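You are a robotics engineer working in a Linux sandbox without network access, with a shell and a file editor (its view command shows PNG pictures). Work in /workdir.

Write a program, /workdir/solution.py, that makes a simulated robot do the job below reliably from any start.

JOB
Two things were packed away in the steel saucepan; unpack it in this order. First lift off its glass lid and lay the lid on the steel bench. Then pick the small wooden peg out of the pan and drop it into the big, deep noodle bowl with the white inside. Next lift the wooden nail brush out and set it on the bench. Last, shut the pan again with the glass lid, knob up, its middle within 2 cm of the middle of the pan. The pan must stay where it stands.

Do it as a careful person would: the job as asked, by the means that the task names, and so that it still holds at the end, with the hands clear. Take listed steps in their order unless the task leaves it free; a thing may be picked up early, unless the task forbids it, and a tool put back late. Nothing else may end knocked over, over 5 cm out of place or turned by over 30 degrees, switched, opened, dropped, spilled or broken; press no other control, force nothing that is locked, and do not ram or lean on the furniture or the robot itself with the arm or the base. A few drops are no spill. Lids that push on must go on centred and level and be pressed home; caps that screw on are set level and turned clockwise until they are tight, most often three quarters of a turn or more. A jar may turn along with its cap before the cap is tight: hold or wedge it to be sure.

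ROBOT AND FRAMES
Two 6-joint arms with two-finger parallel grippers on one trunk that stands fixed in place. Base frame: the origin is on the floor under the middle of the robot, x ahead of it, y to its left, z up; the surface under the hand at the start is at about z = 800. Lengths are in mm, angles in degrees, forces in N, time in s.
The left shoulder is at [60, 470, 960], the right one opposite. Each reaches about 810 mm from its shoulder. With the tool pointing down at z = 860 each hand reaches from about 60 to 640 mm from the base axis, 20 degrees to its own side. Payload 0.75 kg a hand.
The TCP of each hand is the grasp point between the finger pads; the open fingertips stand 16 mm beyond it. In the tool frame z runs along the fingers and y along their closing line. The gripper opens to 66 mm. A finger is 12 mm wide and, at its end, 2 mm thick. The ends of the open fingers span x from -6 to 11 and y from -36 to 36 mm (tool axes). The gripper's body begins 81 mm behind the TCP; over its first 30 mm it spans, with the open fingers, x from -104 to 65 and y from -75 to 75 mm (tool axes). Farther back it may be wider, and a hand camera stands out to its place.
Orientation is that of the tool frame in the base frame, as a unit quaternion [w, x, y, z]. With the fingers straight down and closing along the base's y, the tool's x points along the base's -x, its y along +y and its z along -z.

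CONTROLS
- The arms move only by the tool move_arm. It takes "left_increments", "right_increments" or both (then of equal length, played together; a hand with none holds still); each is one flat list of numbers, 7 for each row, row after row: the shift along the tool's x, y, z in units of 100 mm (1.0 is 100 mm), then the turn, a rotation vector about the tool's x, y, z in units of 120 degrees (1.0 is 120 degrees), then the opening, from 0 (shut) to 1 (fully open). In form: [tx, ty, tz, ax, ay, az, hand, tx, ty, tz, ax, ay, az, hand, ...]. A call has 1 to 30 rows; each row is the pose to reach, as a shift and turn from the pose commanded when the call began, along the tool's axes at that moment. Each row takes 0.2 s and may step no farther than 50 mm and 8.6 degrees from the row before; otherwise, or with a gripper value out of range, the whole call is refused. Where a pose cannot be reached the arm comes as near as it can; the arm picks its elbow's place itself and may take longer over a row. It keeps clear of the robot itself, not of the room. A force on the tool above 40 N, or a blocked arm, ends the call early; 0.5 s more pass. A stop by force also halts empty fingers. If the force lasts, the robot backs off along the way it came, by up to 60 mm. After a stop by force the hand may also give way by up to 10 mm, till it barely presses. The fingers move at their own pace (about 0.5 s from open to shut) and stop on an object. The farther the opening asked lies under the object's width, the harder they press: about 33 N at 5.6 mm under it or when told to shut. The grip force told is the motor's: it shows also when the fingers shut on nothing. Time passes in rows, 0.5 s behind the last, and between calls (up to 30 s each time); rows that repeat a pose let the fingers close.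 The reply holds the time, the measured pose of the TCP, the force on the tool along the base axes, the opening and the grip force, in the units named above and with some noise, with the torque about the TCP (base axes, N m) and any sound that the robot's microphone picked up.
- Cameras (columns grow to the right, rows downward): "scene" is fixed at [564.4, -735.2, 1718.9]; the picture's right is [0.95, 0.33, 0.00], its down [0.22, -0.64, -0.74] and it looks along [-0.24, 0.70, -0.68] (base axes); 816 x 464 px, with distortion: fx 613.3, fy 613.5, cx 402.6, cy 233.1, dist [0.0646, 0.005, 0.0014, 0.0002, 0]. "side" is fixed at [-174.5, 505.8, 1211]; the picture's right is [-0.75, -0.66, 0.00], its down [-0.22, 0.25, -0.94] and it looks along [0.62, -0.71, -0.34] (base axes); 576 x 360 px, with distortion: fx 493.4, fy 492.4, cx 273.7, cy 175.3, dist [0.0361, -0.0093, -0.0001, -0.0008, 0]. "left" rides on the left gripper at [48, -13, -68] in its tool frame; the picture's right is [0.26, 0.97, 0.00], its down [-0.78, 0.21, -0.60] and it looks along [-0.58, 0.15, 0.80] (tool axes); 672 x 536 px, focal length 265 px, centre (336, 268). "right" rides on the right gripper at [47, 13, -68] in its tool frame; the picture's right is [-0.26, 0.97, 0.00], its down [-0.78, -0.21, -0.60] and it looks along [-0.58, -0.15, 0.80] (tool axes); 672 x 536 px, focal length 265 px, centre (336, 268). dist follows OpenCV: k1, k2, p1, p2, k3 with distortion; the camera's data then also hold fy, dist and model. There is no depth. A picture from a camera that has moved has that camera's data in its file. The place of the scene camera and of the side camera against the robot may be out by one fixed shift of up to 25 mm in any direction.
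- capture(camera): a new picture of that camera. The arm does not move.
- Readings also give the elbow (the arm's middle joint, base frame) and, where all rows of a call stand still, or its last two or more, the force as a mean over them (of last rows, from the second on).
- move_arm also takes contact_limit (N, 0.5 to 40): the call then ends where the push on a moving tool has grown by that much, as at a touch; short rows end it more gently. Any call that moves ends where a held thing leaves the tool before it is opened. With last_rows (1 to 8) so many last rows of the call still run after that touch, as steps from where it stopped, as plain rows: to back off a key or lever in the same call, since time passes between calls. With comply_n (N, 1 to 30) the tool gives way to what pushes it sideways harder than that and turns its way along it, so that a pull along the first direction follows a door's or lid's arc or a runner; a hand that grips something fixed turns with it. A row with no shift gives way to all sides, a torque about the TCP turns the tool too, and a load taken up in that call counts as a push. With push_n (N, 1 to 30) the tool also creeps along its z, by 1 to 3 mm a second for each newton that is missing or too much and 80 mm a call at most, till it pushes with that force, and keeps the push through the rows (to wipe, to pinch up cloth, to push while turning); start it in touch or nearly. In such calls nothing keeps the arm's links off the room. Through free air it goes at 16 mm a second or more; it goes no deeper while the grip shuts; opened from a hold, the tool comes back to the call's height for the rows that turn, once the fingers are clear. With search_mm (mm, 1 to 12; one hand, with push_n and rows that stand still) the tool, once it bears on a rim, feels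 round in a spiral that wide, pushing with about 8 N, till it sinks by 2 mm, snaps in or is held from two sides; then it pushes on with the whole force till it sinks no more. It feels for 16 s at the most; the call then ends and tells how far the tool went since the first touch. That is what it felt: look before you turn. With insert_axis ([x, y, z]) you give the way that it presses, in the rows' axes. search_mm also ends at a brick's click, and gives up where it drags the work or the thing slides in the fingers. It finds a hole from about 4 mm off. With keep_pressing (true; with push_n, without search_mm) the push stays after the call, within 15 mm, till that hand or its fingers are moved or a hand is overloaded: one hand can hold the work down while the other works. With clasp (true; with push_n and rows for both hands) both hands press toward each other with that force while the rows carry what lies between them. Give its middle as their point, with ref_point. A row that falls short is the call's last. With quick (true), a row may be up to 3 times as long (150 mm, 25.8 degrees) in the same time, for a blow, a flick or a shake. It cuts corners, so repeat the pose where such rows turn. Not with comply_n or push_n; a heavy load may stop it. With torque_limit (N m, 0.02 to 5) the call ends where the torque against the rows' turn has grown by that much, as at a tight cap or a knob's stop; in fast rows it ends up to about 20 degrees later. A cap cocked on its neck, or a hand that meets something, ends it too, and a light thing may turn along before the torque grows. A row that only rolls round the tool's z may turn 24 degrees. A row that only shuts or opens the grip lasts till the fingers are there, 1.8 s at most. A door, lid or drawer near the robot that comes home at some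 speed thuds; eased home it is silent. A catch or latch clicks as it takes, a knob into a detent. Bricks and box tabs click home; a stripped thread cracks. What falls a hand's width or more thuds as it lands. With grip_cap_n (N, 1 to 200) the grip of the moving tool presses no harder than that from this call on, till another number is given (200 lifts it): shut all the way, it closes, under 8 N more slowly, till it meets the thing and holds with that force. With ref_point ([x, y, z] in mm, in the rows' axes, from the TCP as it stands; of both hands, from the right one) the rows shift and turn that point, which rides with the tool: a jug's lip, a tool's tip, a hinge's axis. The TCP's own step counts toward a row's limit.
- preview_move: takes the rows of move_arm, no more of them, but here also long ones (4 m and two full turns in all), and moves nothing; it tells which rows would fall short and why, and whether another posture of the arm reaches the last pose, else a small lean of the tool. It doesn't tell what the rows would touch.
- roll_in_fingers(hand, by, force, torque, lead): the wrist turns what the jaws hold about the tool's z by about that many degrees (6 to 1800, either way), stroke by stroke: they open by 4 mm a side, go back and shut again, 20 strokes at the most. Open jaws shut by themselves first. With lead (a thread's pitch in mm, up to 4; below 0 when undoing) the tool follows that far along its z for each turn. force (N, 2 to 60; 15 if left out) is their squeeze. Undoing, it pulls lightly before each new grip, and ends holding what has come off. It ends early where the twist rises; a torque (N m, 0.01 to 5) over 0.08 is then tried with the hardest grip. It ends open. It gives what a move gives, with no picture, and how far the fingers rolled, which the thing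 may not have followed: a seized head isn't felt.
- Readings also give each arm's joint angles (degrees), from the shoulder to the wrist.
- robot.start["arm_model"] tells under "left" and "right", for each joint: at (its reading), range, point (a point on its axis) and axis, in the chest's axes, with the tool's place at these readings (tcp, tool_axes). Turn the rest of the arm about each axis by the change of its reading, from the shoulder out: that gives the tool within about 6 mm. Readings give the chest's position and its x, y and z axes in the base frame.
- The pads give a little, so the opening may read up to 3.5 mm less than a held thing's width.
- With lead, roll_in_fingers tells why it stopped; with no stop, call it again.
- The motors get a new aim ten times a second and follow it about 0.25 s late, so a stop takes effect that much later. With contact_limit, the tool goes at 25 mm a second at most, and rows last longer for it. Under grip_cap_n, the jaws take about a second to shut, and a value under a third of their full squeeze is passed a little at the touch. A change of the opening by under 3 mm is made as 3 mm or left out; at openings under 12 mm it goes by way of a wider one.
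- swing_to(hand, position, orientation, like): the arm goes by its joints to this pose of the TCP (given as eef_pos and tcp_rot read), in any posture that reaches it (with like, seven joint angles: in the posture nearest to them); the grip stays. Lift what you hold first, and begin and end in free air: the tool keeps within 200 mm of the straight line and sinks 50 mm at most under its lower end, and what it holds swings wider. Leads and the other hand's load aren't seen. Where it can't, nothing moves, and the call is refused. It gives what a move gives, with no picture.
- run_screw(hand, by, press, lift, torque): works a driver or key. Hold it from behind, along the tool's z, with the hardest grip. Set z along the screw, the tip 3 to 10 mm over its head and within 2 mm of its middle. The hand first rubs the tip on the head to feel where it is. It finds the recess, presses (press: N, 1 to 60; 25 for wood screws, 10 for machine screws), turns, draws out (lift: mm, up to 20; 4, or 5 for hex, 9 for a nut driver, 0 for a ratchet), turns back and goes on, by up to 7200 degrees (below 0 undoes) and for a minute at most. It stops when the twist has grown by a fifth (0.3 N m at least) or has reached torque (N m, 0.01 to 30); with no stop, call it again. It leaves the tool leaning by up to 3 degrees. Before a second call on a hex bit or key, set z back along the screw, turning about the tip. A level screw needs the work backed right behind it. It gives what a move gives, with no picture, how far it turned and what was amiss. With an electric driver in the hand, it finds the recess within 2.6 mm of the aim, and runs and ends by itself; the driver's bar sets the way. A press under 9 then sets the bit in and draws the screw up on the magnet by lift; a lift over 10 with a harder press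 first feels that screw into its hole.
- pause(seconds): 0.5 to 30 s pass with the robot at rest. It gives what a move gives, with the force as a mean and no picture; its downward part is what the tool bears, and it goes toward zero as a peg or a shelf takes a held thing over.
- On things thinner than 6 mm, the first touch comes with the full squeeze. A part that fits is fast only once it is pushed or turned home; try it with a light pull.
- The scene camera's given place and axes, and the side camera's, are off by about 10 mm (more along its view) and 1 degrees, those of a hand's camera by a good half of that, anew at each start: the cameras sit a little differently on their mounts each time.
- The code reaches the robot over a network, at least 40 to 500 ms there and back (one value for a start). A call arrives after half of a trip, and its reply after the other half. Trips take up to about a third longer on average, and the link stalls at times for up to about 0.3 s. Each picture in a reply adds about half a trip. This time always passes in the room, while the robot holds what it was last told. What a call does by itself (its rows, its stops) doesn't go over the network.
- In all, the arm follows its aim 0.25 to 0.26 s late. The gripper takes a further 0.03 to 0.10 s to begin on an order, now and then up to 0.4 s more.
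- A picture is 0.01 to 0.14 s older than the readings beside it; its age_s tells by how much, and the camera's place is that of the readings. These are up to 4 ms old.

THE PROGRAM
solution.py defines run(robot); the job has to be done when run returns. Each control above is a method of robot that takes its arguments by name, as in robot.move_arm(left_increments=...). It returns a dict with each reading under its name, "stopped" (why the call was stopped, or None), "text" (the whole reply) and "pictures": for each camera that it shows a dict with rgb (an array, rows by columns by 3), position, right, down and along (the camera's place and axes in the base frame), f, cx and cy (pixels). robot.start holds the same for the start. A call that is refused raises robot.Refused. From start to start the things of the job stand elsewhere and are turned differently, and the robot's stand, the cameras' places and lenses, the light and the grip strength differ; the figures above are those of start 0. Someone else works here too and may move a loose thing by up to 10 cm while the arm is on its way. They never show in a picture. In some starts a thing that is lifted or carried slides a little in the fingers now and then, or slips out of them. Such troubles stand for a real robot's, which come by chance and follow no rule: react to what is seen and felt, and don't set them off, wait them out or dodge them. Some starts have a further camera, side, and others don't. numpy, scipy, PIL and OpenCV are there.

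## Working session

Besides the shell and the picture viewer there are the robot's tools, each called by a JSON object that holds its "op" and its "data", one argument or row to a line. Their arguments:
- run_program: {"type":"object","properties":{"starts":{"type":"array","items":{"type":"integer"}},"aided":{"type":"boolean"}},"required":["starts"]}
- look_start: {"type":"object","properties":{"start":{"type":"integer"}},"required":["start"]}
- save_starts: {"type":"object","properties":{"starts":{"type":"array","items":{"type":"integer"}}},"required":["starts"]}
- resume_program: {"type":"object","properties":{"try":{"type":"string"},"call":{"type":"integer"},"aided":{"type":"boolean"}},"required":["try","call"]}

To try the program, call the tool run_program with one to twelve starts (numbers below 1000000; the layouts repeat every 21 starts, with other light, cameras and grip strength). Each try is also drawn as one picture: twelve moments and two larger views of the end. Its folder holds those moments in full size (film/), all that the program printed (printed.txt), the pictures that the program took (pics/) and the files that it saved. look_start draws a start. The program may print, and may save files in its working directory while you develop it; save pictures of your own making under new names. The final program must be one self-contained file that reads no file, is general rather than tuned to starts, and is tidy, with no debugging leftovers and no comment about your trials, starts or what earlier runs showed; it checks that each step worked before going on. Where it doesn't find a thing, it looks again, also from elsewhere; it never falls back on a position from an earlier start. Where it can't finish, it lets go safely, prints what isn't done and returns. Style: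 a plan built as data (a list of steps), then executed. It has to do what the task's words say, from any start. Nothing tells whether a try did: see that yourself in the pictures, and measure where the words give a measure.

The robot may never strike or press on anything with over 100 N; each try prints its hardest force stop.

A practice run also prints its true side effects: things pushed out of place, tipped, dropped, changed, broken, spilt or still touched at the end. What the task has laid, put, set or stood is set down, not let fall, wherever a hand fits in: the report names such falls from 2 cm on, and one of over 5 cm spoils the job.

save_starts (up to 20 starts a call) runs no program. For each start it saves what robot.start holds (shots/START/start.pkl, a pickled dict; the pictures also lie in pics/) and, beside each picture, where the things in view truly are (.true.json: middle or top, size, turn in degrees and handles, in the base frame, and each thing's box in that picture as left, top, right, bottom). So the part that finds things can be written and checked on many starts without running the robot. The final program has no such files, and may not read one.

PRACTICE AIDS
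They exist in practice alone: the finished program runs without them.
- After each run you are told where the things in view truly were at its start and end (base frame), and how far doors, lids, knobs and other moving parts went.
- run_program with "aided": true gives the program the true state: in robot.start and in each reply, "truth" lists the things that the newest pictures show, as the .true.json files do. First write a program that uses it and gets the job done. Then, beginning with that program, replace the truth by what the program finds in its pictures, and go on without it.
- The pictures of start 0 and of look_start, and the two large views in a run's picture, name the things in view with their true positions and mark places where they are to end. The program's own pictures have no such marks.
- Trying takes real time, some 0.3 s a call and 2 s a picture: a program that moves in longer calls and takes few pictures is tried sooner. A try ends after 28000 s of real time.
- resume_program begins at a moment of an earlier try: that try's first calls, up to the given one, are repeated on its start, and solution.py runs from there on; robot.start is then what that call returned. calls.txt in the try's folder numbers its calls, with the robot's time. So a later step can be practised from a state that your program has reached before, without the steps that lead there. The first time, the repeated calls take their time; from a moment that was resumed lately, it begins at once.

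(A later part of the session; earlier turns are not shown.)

```bash
cd /workdir && wc -l src/* && cat src/40_wood.py
```

```text
   64 src/10_geometry.py
  106 src/20_pictures.py
   76 src/30_round.py
  170 src/40_wood.py
  253 src/50_arm.py
  553 src/60_job.py
 1222 total
# ---------------------------------------------------------------- wooden things and free bench

Bar = namedtuple("Bar", "length width height")

PEG, PEG_ON_EDGE = Bar(72.0, 14.5, 10.0), Bar(72.0, 10.0, 13.0)
BRUSH_HEIGHT = 34.0

# The ways the brush can lie, each as its roll about its length.
UPRIGHT, ON_SIDE, ON_BACK = 0, 85, 180

# Points on the brush's rounded wood and on its bristles, from its middle, with its back up.
WOOD = np.array([[36 * np.sign(spoke[0]), 6.7 * np.sign(spoke[1]), 8 + 6 * face]
                 + (8 + 3 * np.cos(edge)) * spoke + 3 * face * np.sin(edge) * UP
                 for spoke in SPOKES[1::3] for edge in np.radians([0, 30, 60, 90]) for face in (1, -1)])
BRISTLES = np.array(list(product((-39, 39), (-12, 12), (-16, -2))))


def bar_scores(warmth, clear, length, width, fringe):
    """How well a bar along the rows, warmer in colour than all around it, fits at each cell."""
    def mean(image, along, across):
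        return cv2.blur(image, (int(along) | 1, int(across) | 1))

    def contrast(shift):
        return np.tanh((inner - np.roll(beside, shift, 0)) / 0.2) * clear * np.roll(clear, shift, 0)

    inner, beside, gap = mean(warmth, 3, width - 1), mean(warmth, 3, 3), round(width / 2 + fringe)
    sides = np.minimum(contrast(gap), contrast(-gap))
    beyond, gap = mean(np.maximum(sides, 0), length / 4, 1), round(0.7 * length)
    return mean(sides, length, 1) - 0.4 * (np.roll(beyond, gap, 1) + np.roll(beyond, -gap, 1))


def bar_candidates(view, bar, near, reach, count):
    """The likeliest places of a bar whose middle is within reach of a point, at about its height."""
    top = TopView(view, near, reach + bar.length, 1.0)
    warmth, clear = top.of(view.warmth), top.clear.astype(np.float32)
    allowed = np.linalg.norm(top.points - near, axis=2) <= reach
    middle, slope = (len(warmth) - 1) / 2, (view.eye - near) / (view.eye - near)[2]
    found, chosen = [], []
    for yaw in range(0, 180, 3):
        along, across = direction(yaw), direction(yaw + 90)
        warp = cv2.getRotationMatrix2D((middle, middle), yaw, 1.0)
        scores = allowed * bar_scores(*(cv2.warpAffine(image, warp, image.shape) for image in (warmth, clear)),
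                                      bar.length, bar.width, 3 + bar.height / 2 * abs(slope @ across))
        for row, column in np.argwhere((scores > 0.15) & (scores == cv2.dilate(scores, np.ones((25, 25))))):
            centre = near + (column - middle) * along + (row - middle) * across
            found.append(Sighting(centre, along, float(scores[row, column]), bar))
    for candidate in sorted(found, key=lambda candidate: -candidate.quality):
        if len(chosen) < count and all(apart(candidate.centre, other.centre) > 20 for other in chosen):
            chosen.append(candidate)
    return chosen


def fit_peg(view, peg):
    """Centre a peg on its grey spring, and point its axis away from the notch in its tail."""
    def warmth(points):
        return sample(view.warmth, view.project(points))

    def patch(along, across):
        return peg.centre + along[:, None, None] * peg.axis + across[:, None] * np.cross(UP, peg.axis)

    peg = peg._replace(centre=peg.centre + PEG.height / 2 * UP)
    places = patch(np.arange(-20, 20.1, 0.5), np.arange(-5, 5.1, 0.5)).reshape(-1, 1, 3)
    wood = warmth(places + 5 * SPOKES[::2]).reshape(-1, 3, 12).mean(axis=2).min(axis=1)
    spring = np.tanh((wood - warmth(places + 1.5 * SPOKES[::12]).mean(axis=1)) / 0.2)
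    pale = np.median(sample(view.light, view.project(places))) > np.median(view.light) - 0.3
    peg = peg._replace(centre=places[spring.argmax(), 0], quality=(0.6 + 0.4 * pale) * (peg.quality + spring.max()) / 2)
    ahead, behind = (warmth(patch(way * np.arange(10.0, 26), np.array([-1.5, 1.5]))).mean() for way in (1, -1))
    return peg._replace(axis=peg.axis if ahead > behind else -peg.axis)


def fit_peg_on_edge(view, peg):
    """Fit a peg that hides its spring: a plain bar of one colour with a sharp outline."""
    def outline(values):
        return [view.project(peg.centre + values[:3] + contour @ turn([0, 0, values[3]]).T)]

    corners = np.array(list(product((-0.5, 0.5), repeat=3))) * PEG_ON_EDGE @ turn([0, 0, heading(peg.axis)]).T
    contour = view.contour(peg.centre + corners, 80) - peg.centre
    reaches = (max(4, round(4 * view.focal / norm(peg.centre - view.eye))), 4, 3, 2)
    values, met = max((fit_outline(view, outline, [-1], [*(along * peg.axis), 0], (15, 15, 6, 10), reaches, True)
                       for along in (0, -6, 6)), key=lambda fit: fit[1].sum())
    middle, axis, pixels = peg.centre + values[:3], turn([0, 0, values[3]]) @ peg.axis, outline(values)[0]
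    inside, outside = (sample(view.warmth, pixels + step * curve_normals(pixels)) for step in (-1.5, 1.5))
    spine = view.project(middle + np.arange(-28, 29, 2)[:, None] * axis)
    quality = met.mean() * np.tanh((inside - outside) / 0.15).mean() - 2 * sample(view.warmth, spine).std()
    pale = np.median(sample(view.light, spine)) - np.median(view.light)
    return Sighting(at_height(middle, peg.centre[2] + PEG_ON_EDGE.height / 2), axis,
                    quality * np.clip(0.85 + pale / 2, 0.6, 1), PEG_ON_EDGE)


def find_peg(view, floor, reach):
    """Fits of the peg's top, where it lies within reach of a point on a floor."""
    return [fit(view, peg) for bar, fit in ((PEG, fit_peg), (PEG_ON_EDGE, fit_peg_on_edge))
            for peg in bar_candidates(view, bar, floor + bar.height / 2 * UP, reach, 4)]


def brush_rotation(yaw, roll):
    return turn([0, 0, yaw]) @ turn([roll, 0, 0])


def bristle_mismatch(view, middle, rotation):
    """The share of lines along the brush that look bristly where they should not, or the reverse."""
    toward = view.eye - middle
    across, offsets = unit(np.cross(rotation[:, 0], toward)), np.arange(-26.0, 27, 2)
    lines = middle + np.arange(-30, 30, 1.5)[:, None, None] * rotation[:, 0] + offsets[:, None] * across
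    light = sample(view.light, view.project(lines))
    roughness = np.median(abs(light[:-4] - 2 * light[2:-2] + light[4:]), axis=0) * norm(toward)
    wood, bristles = ((offsets > min(part)) & (offsets < max(part))
                      for part in (WOOD @ rotation.T @ across, BRISTLES @ rotation.T @ across))
    return np.mean(abs(np.clip((roughness - 5) / 8, 0, 1) - (bristles & ~(wood & (toward @ rotation[:, 2] > 0)))))


def wood_contour(view, middle, rotation):
    """Points round the brush's wood where it borders on the background, in the brush's own frame."""
    loop = view.contour(middle + WOOD @ rotation.T, 100)
    if (view.eye - middle) @ rotation[:, 2] < 0:
        bristles = cv2.convexHull(view.project(middle + BRISTLES @ rotation.T).astype(np.float32))
        loop = loop[[cv2.pointPolygonTest(bristles, tuple(pixel), False) < 0 for pixel in view.project(loop)]]
    return (loop - middle) @ rotation


def fit_brush(view, wood, yaw, roll):
    """Fit the brush to a likely place of its wood."""
    def outline(values):
        return [view.project(middle + values[:3] + contour @ brush_rotation(yaw + values[3], roll + values[4]).T)]

    middle = wood.centre - brush_rotation(yaw, roll) @ WOOD.mean(axis=0)
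    contour = wood_contour(view, middle, brush_rotation(yaw, roll))
    reaches = (max(5, round(5 * view.focal / norm(middle - view.eye))), 5, 3, 2)
    spread = (15, 15, 3, 10, 7 if roll == ON_SIDE else 3)
    values, met = max((fit_outline(view, outline, [0], [*(along * wood.axis), 0, 0], spread, reaches)
                       for along in (0, -7, 7)), key=lambda fit: fit[1].sum())
    share = met.sum() / max(sample(view.clear, outline(values)[0]).sum(), 0.7 * len(met))
    mismatch = bristle_mismatch(view, middle + values[:3], brush_rotation(yaw + values[3], roll + values[4]))
    quality = 0.8 * share + 0.2 * wood.quality - 0.5 * mismatch - abs(values[2]) / 80
    return Sighting(middle + values[:3] + BRUSH_HEIGHT / 2 * UP, direction(yaw + values[3]), quality, roll)


def find_brush(view, floor, reach):
    """Fits of the brush's top, where it lies within reach of a point on a floor."""
    fits = []
    for roll in (UPRIGHT, ON_SIDE, ON_BACK):
        wood = WOOD @ brush_rotation(0, roll).T
        near = floor + (BRUSH_HEIGHT / 2 + wood[:, 2].mean()) * UP
        fits += [fit_brush(view, candidate, heading(candidate.axis) + about, roll)
                 for candidate in bar_candidates(view, Bar(*np.ptp(wood, axis=0)), near, reach, 3)
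                 for about in ((0, 180) if roll == ON_SIDE else (0,))]
    return fits


def bench_room(view, middle, reach):
    """Points of the bench around the middle, and the radius of bare bench about each."""
    cell = 2.0
    top = TopView(view, at_height(middle, BENCH_Z), reach, cell)
    edges = np.zeros(view.light.shape, np.uint8)
    for channel, gain in ((view.light, 1000), (view.warmth, 1500)):
        smooth = cv2.GaussianBlur(channel, (0, 0), 1.0)
        down, right = np.gradient(gain * (smooth - cv2.GaussianBlur(channel, (0, 0), 6.0)))
        edges |= cv2.Canny(right.astype(np.int16), down.astype(np.int16), 18, 40, L2gradient=True)
    _, labels, stats, _ = cv2.connectedComponentsWithStats(edges)
    long_enough = stats[:, 2:4].max(axis=1) > 20 * view.focal / (view.eye[2] - BENCH_Z)
    edges = cv2.dilate(edges * long_enough[labels], np.ones((7, 7)))
    bare = ((top.of(edges) == 0) & top.clear).astype(np.uint8)
    _, labels, stats, _ = cv2.connectedComponentsWithStats(1 - bare)
    bare[(stats[:, 2:4].max(axis=1) * cell < 56)[labels]] = 1  # water marks
    count, labels, stats, _ = cv2.connectedComponentsWithStats(cv2.morphologyEx(bare, cv2.MORPH_OPEN, np.ones((13, 13))))
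    if count > 1:
        bare = (labels == 1 + stats[1:, cv2.CC_STAT_AREA].argmax()).astype(np.uint8)
    return top.points, cell * cv2.distanceTransform(np.pad(bare, 1), cv2.DIST_L2, 5)[1:-1, 1:-1]
```

```bash
cd /workdir && cat /tmp/t.py; echo ------; cat /tmp/u.py; echo -----; cat dev/pegs.py; echo ----; cat dev/pegset.py; cat build.sh; cat dev/ed.py
```

```text
import sys;sys.path.insert(0,'/workdir/dev')
from pegset import *
def fit2(view,peg):
    def outline(values): return [view.project(peg.centre+values[:3]+contour@turn([0,0,values[3]]).T)]
    corners=np.array(list(product((-0.5,0.5),repeat=3)))*peg.shape@turn([0,0,heading(peg.axis)]).T
    contour=view.contour(peg.centre+corners,80)-peg.centre
    reaches=(max(4,round(4*view.focal/norm(peg.centre-view.eye))),4,3,2)
    values,met=max((fit_outline(view,outline,[-1],[*(a*peg.axis),0],(15,15,6,10),reaches,True) for a in(0,-6,6)),key=lambda f:f[1].sum())
    middle,axis,pixels=peg.centre+values[:3],turn([0,0,values[3]])@peg.axis,outline(values)[0]
    k=max(1.5,view.focal/norm(middle-view.eye));n=curve_normals(pixels)
    e=sample(view.warmth,pixels-k*n)-sample(view.warmth,pixels+k*n)
    spine=view.project(middle+np.arange(-29,30,2)[:,None]*axis);w=sample(view.warmth,spine)
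    half=slice(0,12) if w[:12].mean()>w[-12:].mean() else slice(18,30)
    rgb=np.log([np.median(sample(view.rgb[...,i],spine[half]))+20 for i in range(3)])
    return middle,axis*(1 if half.start else -1),[peg.quality,met.mean(),np.tanh(e/.15).mean(),w[half].std(),np.median(sample(view.light,spine[half]))-np.median(view.light),(rgb[0]-rgb[1])/(rgb[0]-rgb[2]+1e-3),rgb[0]-rgb[2]]
rows=[]
for name,v,j,near,reach,c,t in pegviews(['020*','017*','016*']):
  for bar in(PEG,PEG_ON_EDGE):
    for k in bar_candidates(v,bar,j.floor_under(near)+bar.height/2*UP,reach,4):
        p,a,f=fit2(v,k);old=fit_peg(v,k) if bar==PEG else None
        at=lambda p:v.eye+(p-v.eye)*(c[2]-v.eye[2])/(p-v.eye)[2]-c
        rows.append(dict(name=name,edge=bar!=PEG,side=60<t['tilt']<120,f=np.array(f),p=p,a=a,d=at(p),old=old and (old.quality,at(old.centre),old.axis),bowl=apart(c,j.seen['bowl'].centre)<60,t=t))
pickle.dump(rows,open('/tmp/rows.pkl','wb'))
------
import pickle,numpy as np,collections
np.set_printoptions(precision=2,suppress=True,linewidth=200)
R=pickle.load(open('/tmp/rows.pkl','rb'));V=collections.defaultdict(list)
def Q(r):
    b,m,e,s,p,h,w=r['f'];return (b+m+e)/3-s
for r in R: r['q']=Q(r);r['n']=np.linalg.norm(r['d']);V[r['name']].append(r)
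T=[max((r for r in v if r['n']<40),key=lambda r:r['q'],default=None) for v in V.values()];T=[t for t in T if t]
for nm,sel in(('flat',lambda r:not r['side'] and not r['bowl']),('bowl',lambda r:r['bowl']),('side',lambda r:r['side'])):
    X=[r for r in T if sel(r)];print(nm,len(X),'wrongshape',sum(r['edge']!=r['side'] for r in X));print(np.percentile([[r['q'],*r['f'],r['n']] for r in X],[0,5,50,95,100],axis=0))
for r in sorted((r for r in R if r['n']>=40),key=lambda r:-r['q'])[:14]: print(r['name'],'E'*r['edge'],'%.2f'%r['q'],r['f'],r['p'][:2].round())
print('near');
for r in sorted((r for r in R if 40<=r['n']<160),key=lambda r:-r['q'])[:6]: print(r['name'],'E'*r['edge'],'%.2f'%r['q'],r['f'],r['p'][:2].round())
-----
import sys;sys.path.insert(0,'/workdir/dev')
from pegset import *
G=[];B=[];S=[]
for name,v,j,near,reach,c,t in pegviews(sys.argv[1:]):
    F=sorted(find_peg(v,j.floor_under(near),reach),key=lambda f:-f.quality)
    ok=lambda f:norm(np.cross(unit(f.centre-5*UP-v.eye),c-v.eye))<18
    g=[f for f in F if ok(f)];b=[f for f in F if not ok(f)];side=60<t['tilt']<120
    if g: (S if side else G).append((round(float(g[0].quality),2),name,'E'*(g[0].shape==PEG_ON_EDGE)+'!'*bool(b and b[0].quality>g[0].quality)))
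    if b: B.append((round(float(b[0].quality),2),name,'E'*(b[0].shape==PEG_ON_EDGE),*b[0].centre[:2].astype(int).tolist()))
print('side',S);print('flat',len(G),sorted(G)[:6],[g for g in G if g[2]]);print('false',sorted(B)[::-1][:8])
----
import sys;sys.path.insert(0,'/workdir/dev')
from dv import *
def pegviews(pats):
  for pat in pats:
    for d in sorted(glob.glob('/workdir/runs/'+pat)):
        D=pickle.load(open(d+'/dev.pkl','rb'))
        for n,name,near,reach,r,seen in D['spots']:
            if name!='peg': continue
            x=D['views'][n];T=x['T'];v=mk(x)
            c=np.array(T["bag peg's sprung half"]['pivot']);t=T['bag peg']
            if norm(c-t['centre'])>12: c=np.array(t['centre'])
            j=Job.__new__(Job);j.seen={k:Sighting(*s) for k,s in seen.items()}
            yield d.split('/')[-1].replace('_start',':')+':%d'%n,v,j,near,reach,c,t
#!/bin/bash
# build.sh final | dev [hook]
cd /workdir; cat src/*.py > dev/sol.py
if [ "$1" = final ]; then cp dev/sol.py solution.py; else cat dev/sol.py dev/tail.py $2 > solution.py; fi
python3 -c "import ast;ast.parse(open('solution.py').read())"
def sub(path,a,b):
    s=open(path).read();assert s.count(a)>=1,(path,a);open(path,'w').write(s.replace(a,b))
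def between(path,a,b,new):
    s=open(path).read();i=s.index(a);j=s.index(b,i);open(path,'w').write(s[:i]+new+s[j:])
G,P,R,W,A,J=['/workdir/src/'+n+'.py' for n in('10_geometry','20_pictures','30_round','40_wood','50_arm','60_job')]
```

```bash
cd /workdir && cat src/10_geometry.py src/20_pictures.py src/30_round.py src/50_arm.py
```

```text
"""Unpack the saucepan: lid to the bench, peg into the bowl, brush to the bench, lid back on.

Lengths are in mm and angles in degrees, in the base frame unless said otherwise.
"""
from collections import namedtuple
from itertools import dropwhile, product

import cv2
import numpy as np
from scipy.ndimage import map_coordinates, maximum_filter
from scipy.spatial.transform import Rotation

BENCH_Z = 800.0
UP = np.array([0.0, 0.0, 1.0])


# ---------------------------------------------------------------- geometry

def norm(vector):
    return float(np.linalg.norm(vector))


def unit(vectors):
    return vectors / (np.linalg.norm(vectors, axis=-1, keepdims=True) + 1e-9)


def apart(a, b):
    """Distance between two points as seen from above."""
    return norm(np.subtract(a[:2], b[:2]))


def at_height(point, z):
    return np.array([point[0], point[1], z], float)


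def turn(vector):
    return Rotation.from_rotvec(vector, degrees=True).as_matrix()


def turn_vector(matrix):
    return Rotation.from_matrix(matrix).as_rotvec(degrees=True)


def angle_between(a, b):
    return float(np.degrees(np.arctan2(norm(np.cross(a, b)), np.dot(a, b))))


def turn_between(a, b):
    """The shortest turn that takes direction a to direction b."""
    return turn(unit(np.cross(a, b)) * angle_between(a, b))


def heading(vector):
    return float(np.degrees(np.arctan2(vector[1], vector[0])))


def direction(yaw):
    return np.array([np.cos(np.radians(yaw)), np.sin(np.radians(yaw)), 0.0])


def wrap(angle):
    return (angle + 180) % 360 - 180


# ---------------------------------------------------------------- pictures

# Where a thing was seen, which way it points, how well the picture fits it (0 to 1), and in what shape.
Sighting = namedtuple("Sighting", "centre axis quality shape", defaults=[None])


def sample(image, pixels):
    return map_coordinates(image, [pixels[..., 1], pixels[..., 0]], order=1, mode="nearest")


def curve_normals(curve):
    tangent = unit(np.gradient(curve, axis=0))
    return np.c_[tangent[:, 1], -tangent[:, 0]]


class View:
    """A hand camera's picture with the camera's place and its right, down and along axes."""

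    def __init__(self, picture, eye, axes):
        self.eye, self.axes = eye, axes
        self.focal = picture["f"]
        self.centre = np.array([picture["cx"], picture["cy"]]) - 0.5
        self.rgb = cv2.GaussianBlur(np.asarray(picture["rgb"], np.float32), (0, 0), 0.8)
        self.light = np.log(self.rgb.mean(axis=2) + 20)
        self.warmth = np.log((self.rgb[..., 0] + 20) / (self.rgb[..., 2] + 20))
        self.clear = np.zeros_like(self.light)
        self.clear[3:-3, 3:-3] = 1

    def project(self, points):
        local = (points - self.eye) @ self.axes.T
        return local[..., :2] / np.maximum(local[..., 2:], 1.0) * self.focal + self.centre

    def hide(self, polygon):
        """Leave out of account what lies behind a polygon in space."""
        corners = [np.clip(self.project(polygon), -9999, 9999).astype(np.int32)]
        cv2.fillPoly(self.clear, corners, 0)
        cv2.polylines(self.clear, corners, True, 0, 7)

    def contour(self, points, count):
        """Points all round the outline of a convex body."""
        hull = cv2.convexHull(self.project(points).astype(np.float32), returnPoints=False).ravel()
        loop = points[np.r_[hull, hull[0]]]
        run = np.r_[0, np.cumsum(np.linalg.norm(np.diff(self.project(loop), axis=0), axis=1))]
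        return np.transpose([np.interp(np.arange(count) / count * run[-1], run, values) for values in loop.T])

    def shows(self, points):
        return sample(self.clear, self.project(points)) > 0.5


class TopView:
    """A square of a level plane around a point, resampled from a view."""

    def __init__(self, view, middle, reach, cell):
        steps = np.arange(-round(reach / cell), round(reach / cell) + 1) * cell
        x, y = np.meshgrid(steps, steps)
        self.points = middle + np.dstack([x, y, np.zeros_like(x)])
        self.pixels = np.clip(view.project(self.points), -9, 9999).astype(np.float32)
        self.clear = self.of(view.clear) > 0.99

    def of(self, image):
        return cv2.remap(image, self.pixels, None, cv2.INTER_LINEAR, borderMode=cv2.BORDER_REPLICATE)


def nearest_edges(image, pixels, normals, signs, reach):
    """Offsets along the normals to the likeliest edges, and where there is one.

    A sign of 1 asks for an edge that brightens along the normal, -1 darkens, 0 either.
    """
    steps = np.arange(-reach - 1.5, reach + 1.51, 0.5)
    profile = sample(image, pixels[:, None] + steps[:, None] * normals[:, None])
    slope = (profile[:, 4:] - profile[:, :-4]) / 2
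    slope = np.where(signs[:, None] == 0, abs(slope), slope * signs[:, None])
    before, here, after, steps = slope[:, :-2], slope[:, 1:-1], slope[:, 2:], steps[3:-3]
    merit = (here >= before) * (here > after) * (here > 0.02) * np.minimum(here, 0.06 + 0.1 * here)
    merit *= np.exp(-0.5 * (steps / reach) ** 2)
    best = np.arange(len(pixels)), merit.argmax(axis=1)
    bend = np.minimum(before[best] - 2 * here[best] + after[best], -1e-9)
    found = merit[best] > 0
    return np.where(found, steps[best[1]] + (before[best] - after[best]) / bend / 4, 0.0), found


def fit_outline(view, outline, signs, values, spread, reaches, by_colour=False):
    """Tune values till the pixel curves outline(values) lie on the picture's edges.

    The values are expected within spread of zero. Also tells which curve points met an edge.
    """
    values, spread = np.array(values, float), np.asarray(spread, float)
    for reach in reaches:
        curves = outline(values)
        pixels = np.vstack(curves)
        normals = np.vstack([curve_normals(curve) for curve in curves])
        offsets, found = nearest_edges(view.warmth if by_colour else view.light, pixels, normals,
                                       np.repeat(signs, [len(curve) for curve in curves]), reach)
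        found &= sample(view.clear, pixels) > 0.5
        effect = np.stack([((np.vstack(outline(values + step)) - pixels) * normals).sum(axis=1) / 0.05
                           for step in 0.05 * np.eye(len(values))], axis=1)
        misses = offsets
        for _ in range(5):
            weighted = effect.T * found / (1 + (misses / max(0.7, reach / 3)) ** 2)
            change = np.linalg.solve(weighted @ effect + np.diag(4 / spread ** 2),
                                     weighted @ offsets - 4 * values / spread ** 2)
            misses = offsets - effect @ change
        values += change
    return values, found & (abs(misses) < 1.5)


# ---------------------------------------------------------------- round things

# A ring of a round thing: its radius, its height over the first ring, the rounding of its
# edge, and 1 where it is darker than what surrounds it.
Ring = namedtuple("Ring", "radius height rounding sign")

LID_RINGS = (Ring(14.0, 0.0, 6.1, 1), Ring(89.3, -42.0, 0.0, 0), Ring(81.3, -38.8, 0.0, 0))
PAN_RINGS = (Ring(82.3, 0.0, 0.0, 0), Ring(87.3, 87.2, 1.5, 0))
BOWL_RINGS = (Ring(92.0, 0.0, 1.5, 0),)

SPOKES = np.array([direction(yaw) for yaw in range(0, 360, 5)])


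def ring_outline(ring, centre, axis, eye):
    """Points of a ring's outline as seen from the eye."""
    spokes = SPOKES @ turn_between(UP, axis).T
    core = centre + ring.height * axis + ring.radius * spokes
    along = np.roll(spokes, -len(spokes) // 4, axis=0)
    return (core + ring.rounding * unit(np.cross(along, eye - core)))[::-1]


def ring_candidates(view, ring, near, reach, count):
    """The likeliest centres of a level ring within reach of a point, at about its height."""
    radius = ring.radius + ring.rounding
    cell = max(1.0, (view.eye[2] - near[2]) / 160)
    top = TopView(view, near, reach + 1.2 * radius, cell)
    down, right = np.gradient(cv2.GaussianBlur(top.of(view.light), (0, 0), 0.7))
    slope = right + 1j * down
    order, full = (1, 0.15) if ring.sign else (2, 0.04)
    field = np.exp(1j * order * np.angle(slope)) * np.minimum(abs(slope) / full, 1) * top.clear
    span = np.arange(-int(1.2 * radius / cell) - 2, int(1.2 * radius / cell) + 3)
    spot = span + 1j * span[:, None]
    votes = []
    for scale in (0.94, 0.97, 1.0, 1.03, 1.06):
        band = np.exp(-0.5 * ((abs(spot) - scale * radius / cell) / 1.2) ** 2)
        kernel = np.exp(1j * order * np.angle(spot)) * band / band.sum()
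        votes.append(sum(cv2.filter2D(part(field).copy(), -1, part(kernel).copy(), borderType=cv2.BORDER_CONSTANT)
                         for part in (np.real, np.imag)))
    votes = np.max(votes, axis=0) * (np.linalg.norm(top.points - near, axis=2) <= reach)
    peaks = (votes == maximum_filter(votes, int(12 / cell) | 1)) & (votes > 0.1)
    return top.points[peaks][np.argsort(-votes[peaks])[:count]]


def fit_round(view, rings, centre, axis, lean):
    """Fit a round thing whose first ring is near the centre; its axis may be off by the lean."""
    def outline(values, parts=rings):
        pose = centre + values[:3], turn([*values[3:], 0]) @ axis
        return [view.project(ring_outline(ring, *pose, view.eye)) for ring in parts]

    signs = [ring.sign for ring in rings]
    first, _ = fit_outline(view, lambda values: outline(values, rings[:1]), signs[:1], np.zeros(5),
                           (20, 20, 6, 2, 2), (12, 8, 5, 3))
    tilts = [np.zeros(3)] + [tilt * direction(yaw) for tilt in range(5, lean + 1, 5) for yaw in range(0, 360, 300 // tilt)]
    reach = max(7, round(6 * view.focal / (norm(centre - view.eye) + 30)))
    fits = []
    for tilt in tilts:
        values, met = fit_outline(view, outline, signs, [*first[:3], *tilt[:2]], (20, 20, 8, lean, lean),
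                                  (reach, 7, 5, 3, 2))
        shown = sample(view.clear, np.array(outline(values))).sum(axis=1)
        shares = met.reshape(len(rings), -1).sum(axis=1) / np.maximum(shown, 0.4 * len(SPOKES))
        quality = (shares.mean() + shares.min()) / 2
        fits.append(Sighting(centre + values[:3], turn([*values[3:], 0]) @ axis, quality, rings))
    return max(fits, key=lambda fit: fit.quality)


def find_round(view, rings, near, reach, lean):
    """Fits of a round thing whose first ring is within reach of a point, at about its height."""
    return [fit_round(view, rings, centre, UP, lean) for centre in ring_candidates(view, rings[0], near, reach, 3)]


def is_white_inside(view, bowl):
    inside = np.vstack([bowl.centre + radius * SPOKES for radius in (40, 55, 70, 82)])
    light = sample(view.light, view.project(inside[view.shows(inside)]))
    return len(light) > 60 and np.median(light) > np.log(130)


# ---------------------------------------------------------------- arms

class Setback(Exception):
    """An attempt went wrong in a way that another attempt may mend."""


class Unfinished(Exception):
    """A step cannot be done."""


FULL_GAP = 66.0
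TIP = np.array([2.5, 0.0, 16.0])  # between the fingertips, in the tool frame
WRIST = np.array([0.0, 0.0, -200.0])
ARM_LENGTH = 606.0  # from shoulder to wrist
WRIST_REACH = 550.0  # farther from the shoulder, joint friction reads as a large force
DOWN = np.diag([-1.0, 1.0, -1.0])
JOINTS = [0, 1, 3, 4, 5, 6]
JOINT_LAG = np.radians([0.05, 0.65, 0.45, 0.1, 0.25, 0.15])  # by which friction holds a joint back


def hand_rotation(yaw, pointing=-UP):
    """The tool turned by yaw from closing along y, then leant till it points the given way."""
    return turn_between(-UP, pointing) @ turn([0, 0, yaw]) @ DOWN


def hand_yaw(rotation):
    return heading(-turn_between(rotation[:, 2], -UP) @ rotation[:, 0])


def on_fingers(points, gap):
    """Points given from one finger's inner face, placed on each of the fingers in the tool frame."""
    return [(np.array(points, float) + [0, gap / 2, 0]) * [1, side, 1] for side in (-1, 1)]


def finger_edges(gap):
    """The edges of the fingers that stand out against the background in the hand's camera."""
    ends = [[[13.8, 14.5, -14], [7.3, 2.5, 16]], [[7.3, 0, 16], [-2.3, 0, 16]], [[-2.3, 0, 16], [-16, 3.7, -24]]]
    return [np.linspace(*edge, count)[1:-1] for finger in on_fingers(ends, gap)
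            for edge, count in zip(finger, (26, 11, 26))]


def finger_shadows(gap):
    return on_fingers([[16, 19, -25], [7.3, 2.5, 16], [7.3, 0, 16], [-2.3, 0, 16],
                       [-26, 6, -54], [10, 50, -60], [22, 40, -40]], gap)


def hand_hull(gap):
    """Points on the outside of the fingers, the gripper's body, its bracket and its camera."""
    fingers = on_fingers([[7, 3, 16], [-3, 3, 16], [14, 15, -14], [-13, 15, -14], [-13, 0, -14], [21, 26, -45],
                          [-23, 26, -45], [22, 28, -62], [-25, 28, -62], [22, 28, -78], [-25, 28, -78]], gap)
    body = on_fingers([[30, 75, -81], [0, 75, -81], [-30, 75, -81], [-70, 25, -85], [-104, 25, -95],
                       [56, 22, -64], [65, 22, -81]], 0)
    return np.vstack(fingers + body)


def in_short_steps(pose, aims):
    """The aims that follow on a pose, with more of them between where one row would not get there."""
    for aim in aims:
        shift, twist = aim[0] - pose[0], turn_vector(aim[1] @ pose[1].T)
        count = int(max(norm(shift) / 48, norm(twist) / 8.2)) + 1
        for share in np.arange(1, count + 1) / count:
            yield pose[0] + share * shift, turn(share * twist) @ pose[1]
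        pose = aim


class Arm:
    """One arm with its gripper and camera."""

    def __init__(self, robot, side):
        self.robot, self.side = robot, side
        start, model = robot.start, robot.start["arm_model"][side]
        chest = np.array(start["chest position"])
        self.pivots = np.array(model["point"])[JOINTS] + chest
        self.hinges = unit(np.array(model["axis"])[JOINTS])
        self.home = np.array(model["tcp"]) + chest, Rotation.from_matrix(np.transpose(model["tool_axes"])).as_matrix()
        self.shoulder = self.pivots[1]
        self.outward = np.sign(self.shoulder[1])
        self.zero, self.lag, self.tilt = np.array(model["at"])[JOINTS], np.zeros(6), np.zeros(3)
        self.read(start)
        self.gap_asked = min(self.gap, FULL_GAP)
        self.holding = None
        mirror = np.diag([1.0, self.outward, 1.0])
        axes = [[0.2562, 0.9666, 0.0], [-0.7757, 0.2054, -0.5968], [-0.5769, 0.153, 0.8024]]
        self.stated_mount = (mirror @ [47.6, -12.7, -68.0],
                             np.diag([self.outward, 1.0, 1.0]) @ Rotation.from_matrix(axes).as_matrix() @ mirror)
        self.mount, self.mount_quality = self.stated_mount, 0.0
        if side in start["pictures"]:
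            self.calibrate(start["pictures"][side])

    # Kinematics, with the joint angles counted from those at the start.

    def pose_at(self, joints):
        rotation, shift, hinges, pivots = np.eye(3), np.zeros(3), [], []
        for hinge, pivot, bend in zip(self.hinges, self.pivots, turn(self.hinges * np.degrees(joints)[:, None])):
            hinges.append(rotation @ hinge)
            pivots.append(rotation @ pivot + shift)
            rotation, shift = rotation @ bend, shift + rotation @ (pivot - bend @ pivot)
        position = rotation @ self.home[0] + shift
        jacobian = np.hstack([np.cross(hinges, position - np.array(pivots)), hinges]).T
        return position, rotation @ self.home[1], jacobian

    def joints_for(self, position, rotation, joints):
        for _ in range(6):
            here, turned, jacobian = self.pose_at(joints)
            miss = np.r_[position - here, np.radians(turn_vector(rotation @ turned.T))]
            joints = joints + np.clip(np.linalg.lstsq(jacobian, miss, rcond=None)[0], -0.2, 0.2)
        return joints

    def bearing(self, point):
        return heading(point - self.shoulder)

    def overreach(self, positions, rotations):
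        return np.linalg.norm(positions + rotations @ WRIST - self.shoulder, axis=-1) - WRIST_REACH

    def strain(self, positions, rotations):
        """How far tool poses overstretch the arm, and bend its wrist too little or too much."""
        wrist = positions + rotations @ WRIST - self.shoulder
        span = np.linalg.norm(wrist, axis=-1)
        forearm = np.arcsin(wrist[..., 2] / span) - np.arccos(np.minimum(span / ARM_LENGTH, 1))
        tool = np.arctan2(rotations[..., 2, 2], (rotations[..., :2, 2] * unit(wrist[..., :2])).sum(axis=-1))
        return np.maximum(span - WRIST_REACH, 0) + np.maximum(abs(np.degrees(forearm - tool) - 70) - 50, 0)

    def askew(self, position):
        """The turn from how the hand is read to how it truly stands."""
        return turn(turn([0, 0, self.bearing(position)]) @ self.tilt)

    def true_up(self, seen, true):
        """Learn the hand's tilt from a direction as its camera saw it and as it truly is."""
        self.tilt += turn_vector(turn_between(seen, true)) @ turn([0, 0, self.bearing(self.position)])
        self.rotation = self.askew(self.position) @ self.pose_at(self.joints)[1]

    # Moving.

    def read(self, reply):
        rotation = Rotation.from_quat(np.roll(reply[f"{self.side}_tcp_rot"], -1)).as_matrix()
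        self.position = np.array(reply[f"{self.side}_eef_pos"], float)
        self.rotation = self.askew(self.position) @ rotation
        self.force = np.array(reply[f"{self.side}_ft_force"], float)
        self.gap = reply[f"{self.side}_finger_gap"]
        rough = np.radians(np.array(reply[f"{self.side}_joint angles"])[JOINTS] - self.zero)
        self.joints = self.joints_for(self.position, rotation, rough)

    def aim(self):
        """The pose that the arm is being told to hold."""
        return self.pose_at(self.joints + self.lag)[:2]

    def play(self, aims):
        """Command one pose after the other."""
        position, rotation = self.aim()
        aims = list(in_short_steps((position, rotation), aims))
        for first in range(0, len(aims), 30):
            rows = [[*(rotation.T @ (there - position) / 100), *(turn_vector(rotation.T @ turned) / 120),
                     self.gap_asked / FULL_GAP] for there, turned in aims[first:first + 30]]
            reply = self.robot.move_arm(**{f"{self.side}_increments": np.ravel(rows).tolist()})
            position, rotation = aims[first:first + 30][-1]
            self.read(reply)
            self.lag = np.clip(self.joints_for(position, rotation, self.joints) - self.joints, -0.1, 0.1)
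            if reply["stopped"] or any("out of reach" in name for name in reply):
                self.lag = np.zeros(6)
            if reply["stopped"]:
                raise Setback(reply["stopped"])

    def move(self, position, rotation=None, speed=200.0):
        """Go in a straight line, leading each joint by what friction will hold it back."""
        rotation = self.rotation if rotation is None else rotation
        yaws = [self.bearing(place) + wrap(hand_yaw(turned) - self.bearing(place))
                for place, turned in ((self.position, self.rotation), (position, rotation))]
        swing = abs(yaws[1] - yaws[0]) + angle_between(self.rotation[:, 2], rotation[:, 2])
        count = int(np.ceil(1.25 * max(norm(position - self.position) / (0.2 * speed), swing / 6.5, 0.1)))
        joints, lag, run, aims = self.joints, self.lag, np.zeros(6), []
        for time in np.arange(1, count + 1) / count:
            share = time * (0.5 + 1.5 * time - time ** 2)
            pointing = unit(self.rotation[:, 2] * (1 - share) + rotation[:, 2] * share)
            there = self.position + share * (position - self.position)
            turned = self.askew(there).T @ hand_rotation(yaws[0] + share * (yaws[1] - yaws[0]), pointing)
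            step = self.joints_for(there, turned, joints) - joints
            way = np.sign(step)
            needed = way * np.clip(way * lag, JOINT_LAG, JOINT_LAG + 0.012)
            lag = lag + np.clip((needed - lag) * np.minimum(abs(step) / 0.003, 1), -0.025, 0.025)
            run = np.where(run * step > 0, run + step, step)
            joints = joints + step
            lead = self.pose_at(joints)[2] @ lag
            aims.append((there + lead[:3], turn(np.degrees(lead[3:])) @ turned))
        self.play(aims + aims[-1:])
        sliding = np.sign(run) * (run + self.joints - joints) > 0.004
        self.lag = np.where(sliding, np.sign(run) * JOINT_LAG, self.lag)

    def settle(self, position, rotation=None, speed=200.0, within=2.0):
        """Move, and correct till the readings agree."""
        rotation = self.rotation if rotation is None else rotation
        for _ in range(4):
            self.move(position, rotation, speed)
            if norm(position - self.position) <= within:
                break

    def nudge(self, shift):
        position, rotation = self.aim()
        self.play([(position + shift, rotation)] * 2)

    def touch_down(self, goal, way=-UP):
        """Creep along a way to the goal. Where the hand stalls on something before, ease off and tell so."""
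        step = 2.5
        left, forces = [np.dot(goal - self.position, way)], [self.force[2]]
        while left[-1] > step / 2 and len(left) * step < left[0] + 30:
            aside = goal - self.position - left[-1] * way
            self.nudge(step * way + np.clip(aside / 2, -1, 1))
            left.append(np.dot(goal - self.position, way))
            forces.append(self.force[2])
            if len(left) > 2:
                stall = 2 * step - (left[-3] - left[-1])
                if forces[-1] > 22 or (stall > 2.5 and forces[-1] > max(10, forces[-3] + 4)):
                    self.play([self.pose_at(self.joints)[:2]] * 2)
                    return True
        return False

    def set_gap(self, gap):
        self.gap_asked = min(gap, FULL_GAP)
        self.play([self.aim()] * 3)

    # Seeing.

    def calibrate(self, picture):
        """Find how the camera sits on the hand from where the open fingers show in its picture."""
        if self.gap < FULL_GAP - 2 or self.mount_quality > 0.95:
            return
        eye, axes = self.stated_mount
        view, edges, signs = View(picture, eye, axes), finger_edges(self.gap), np.repeat([1, -1], 3)
        outward = np.vstack([3 * sign * curve_normals(view.project(edge)) for edge, sign in zip(edges, signs)])
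        shifts = np.array(list(product(np.arange(-18, 18.1, 1.5), repeat=3)))
        pixels = view.project(np.vstack(edges) - shifts[:, None])
        contrast = np.clip(sample(view.light, pixels + outward) - sample(view.light, pixels - outward), -0.4, 0.4)

        def outline(values):
            return [view.project(eye + (edge - eye - values[:3]) @ turn(values[3:]).T) for edge in edges]

        values, met = fit_outline(view, outline, signs, [*shifts[contrast.mean(axis=1).argmax()], 0, 0, 0],
                                  (30, 30, 30, 1.5, 1.5, 1.5), (8, 5, 3, 2))
        if met.mean() > max(self.mount_quality, 0.6):
            self.mount, self.mount_quality = (eye + values[:3], axes @ turn(values[3:])), met.mean()

    def look(self):
        picture = self.robot.capture(camera=self.side)["pictures"][self.side]
        self.calibrate(picture)
        stated = Rotation.from_matrix([picture["right"], picture["down"], picture["along"]]).as_matrix()
        rotation = stated.T @ self.stated_mount[1]
        position = picture["position"] - rotation @ self.stated_mount[0]
        rotation = self.askew(position) @ rotation
        view = View(picture, position + rotation @ self.mount[0], self.mount[1] @ rotation.T)
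        for shadow in finger_shadows(self.gap):
            view.hide(position + shadow @ rotation.T)
        return view
```

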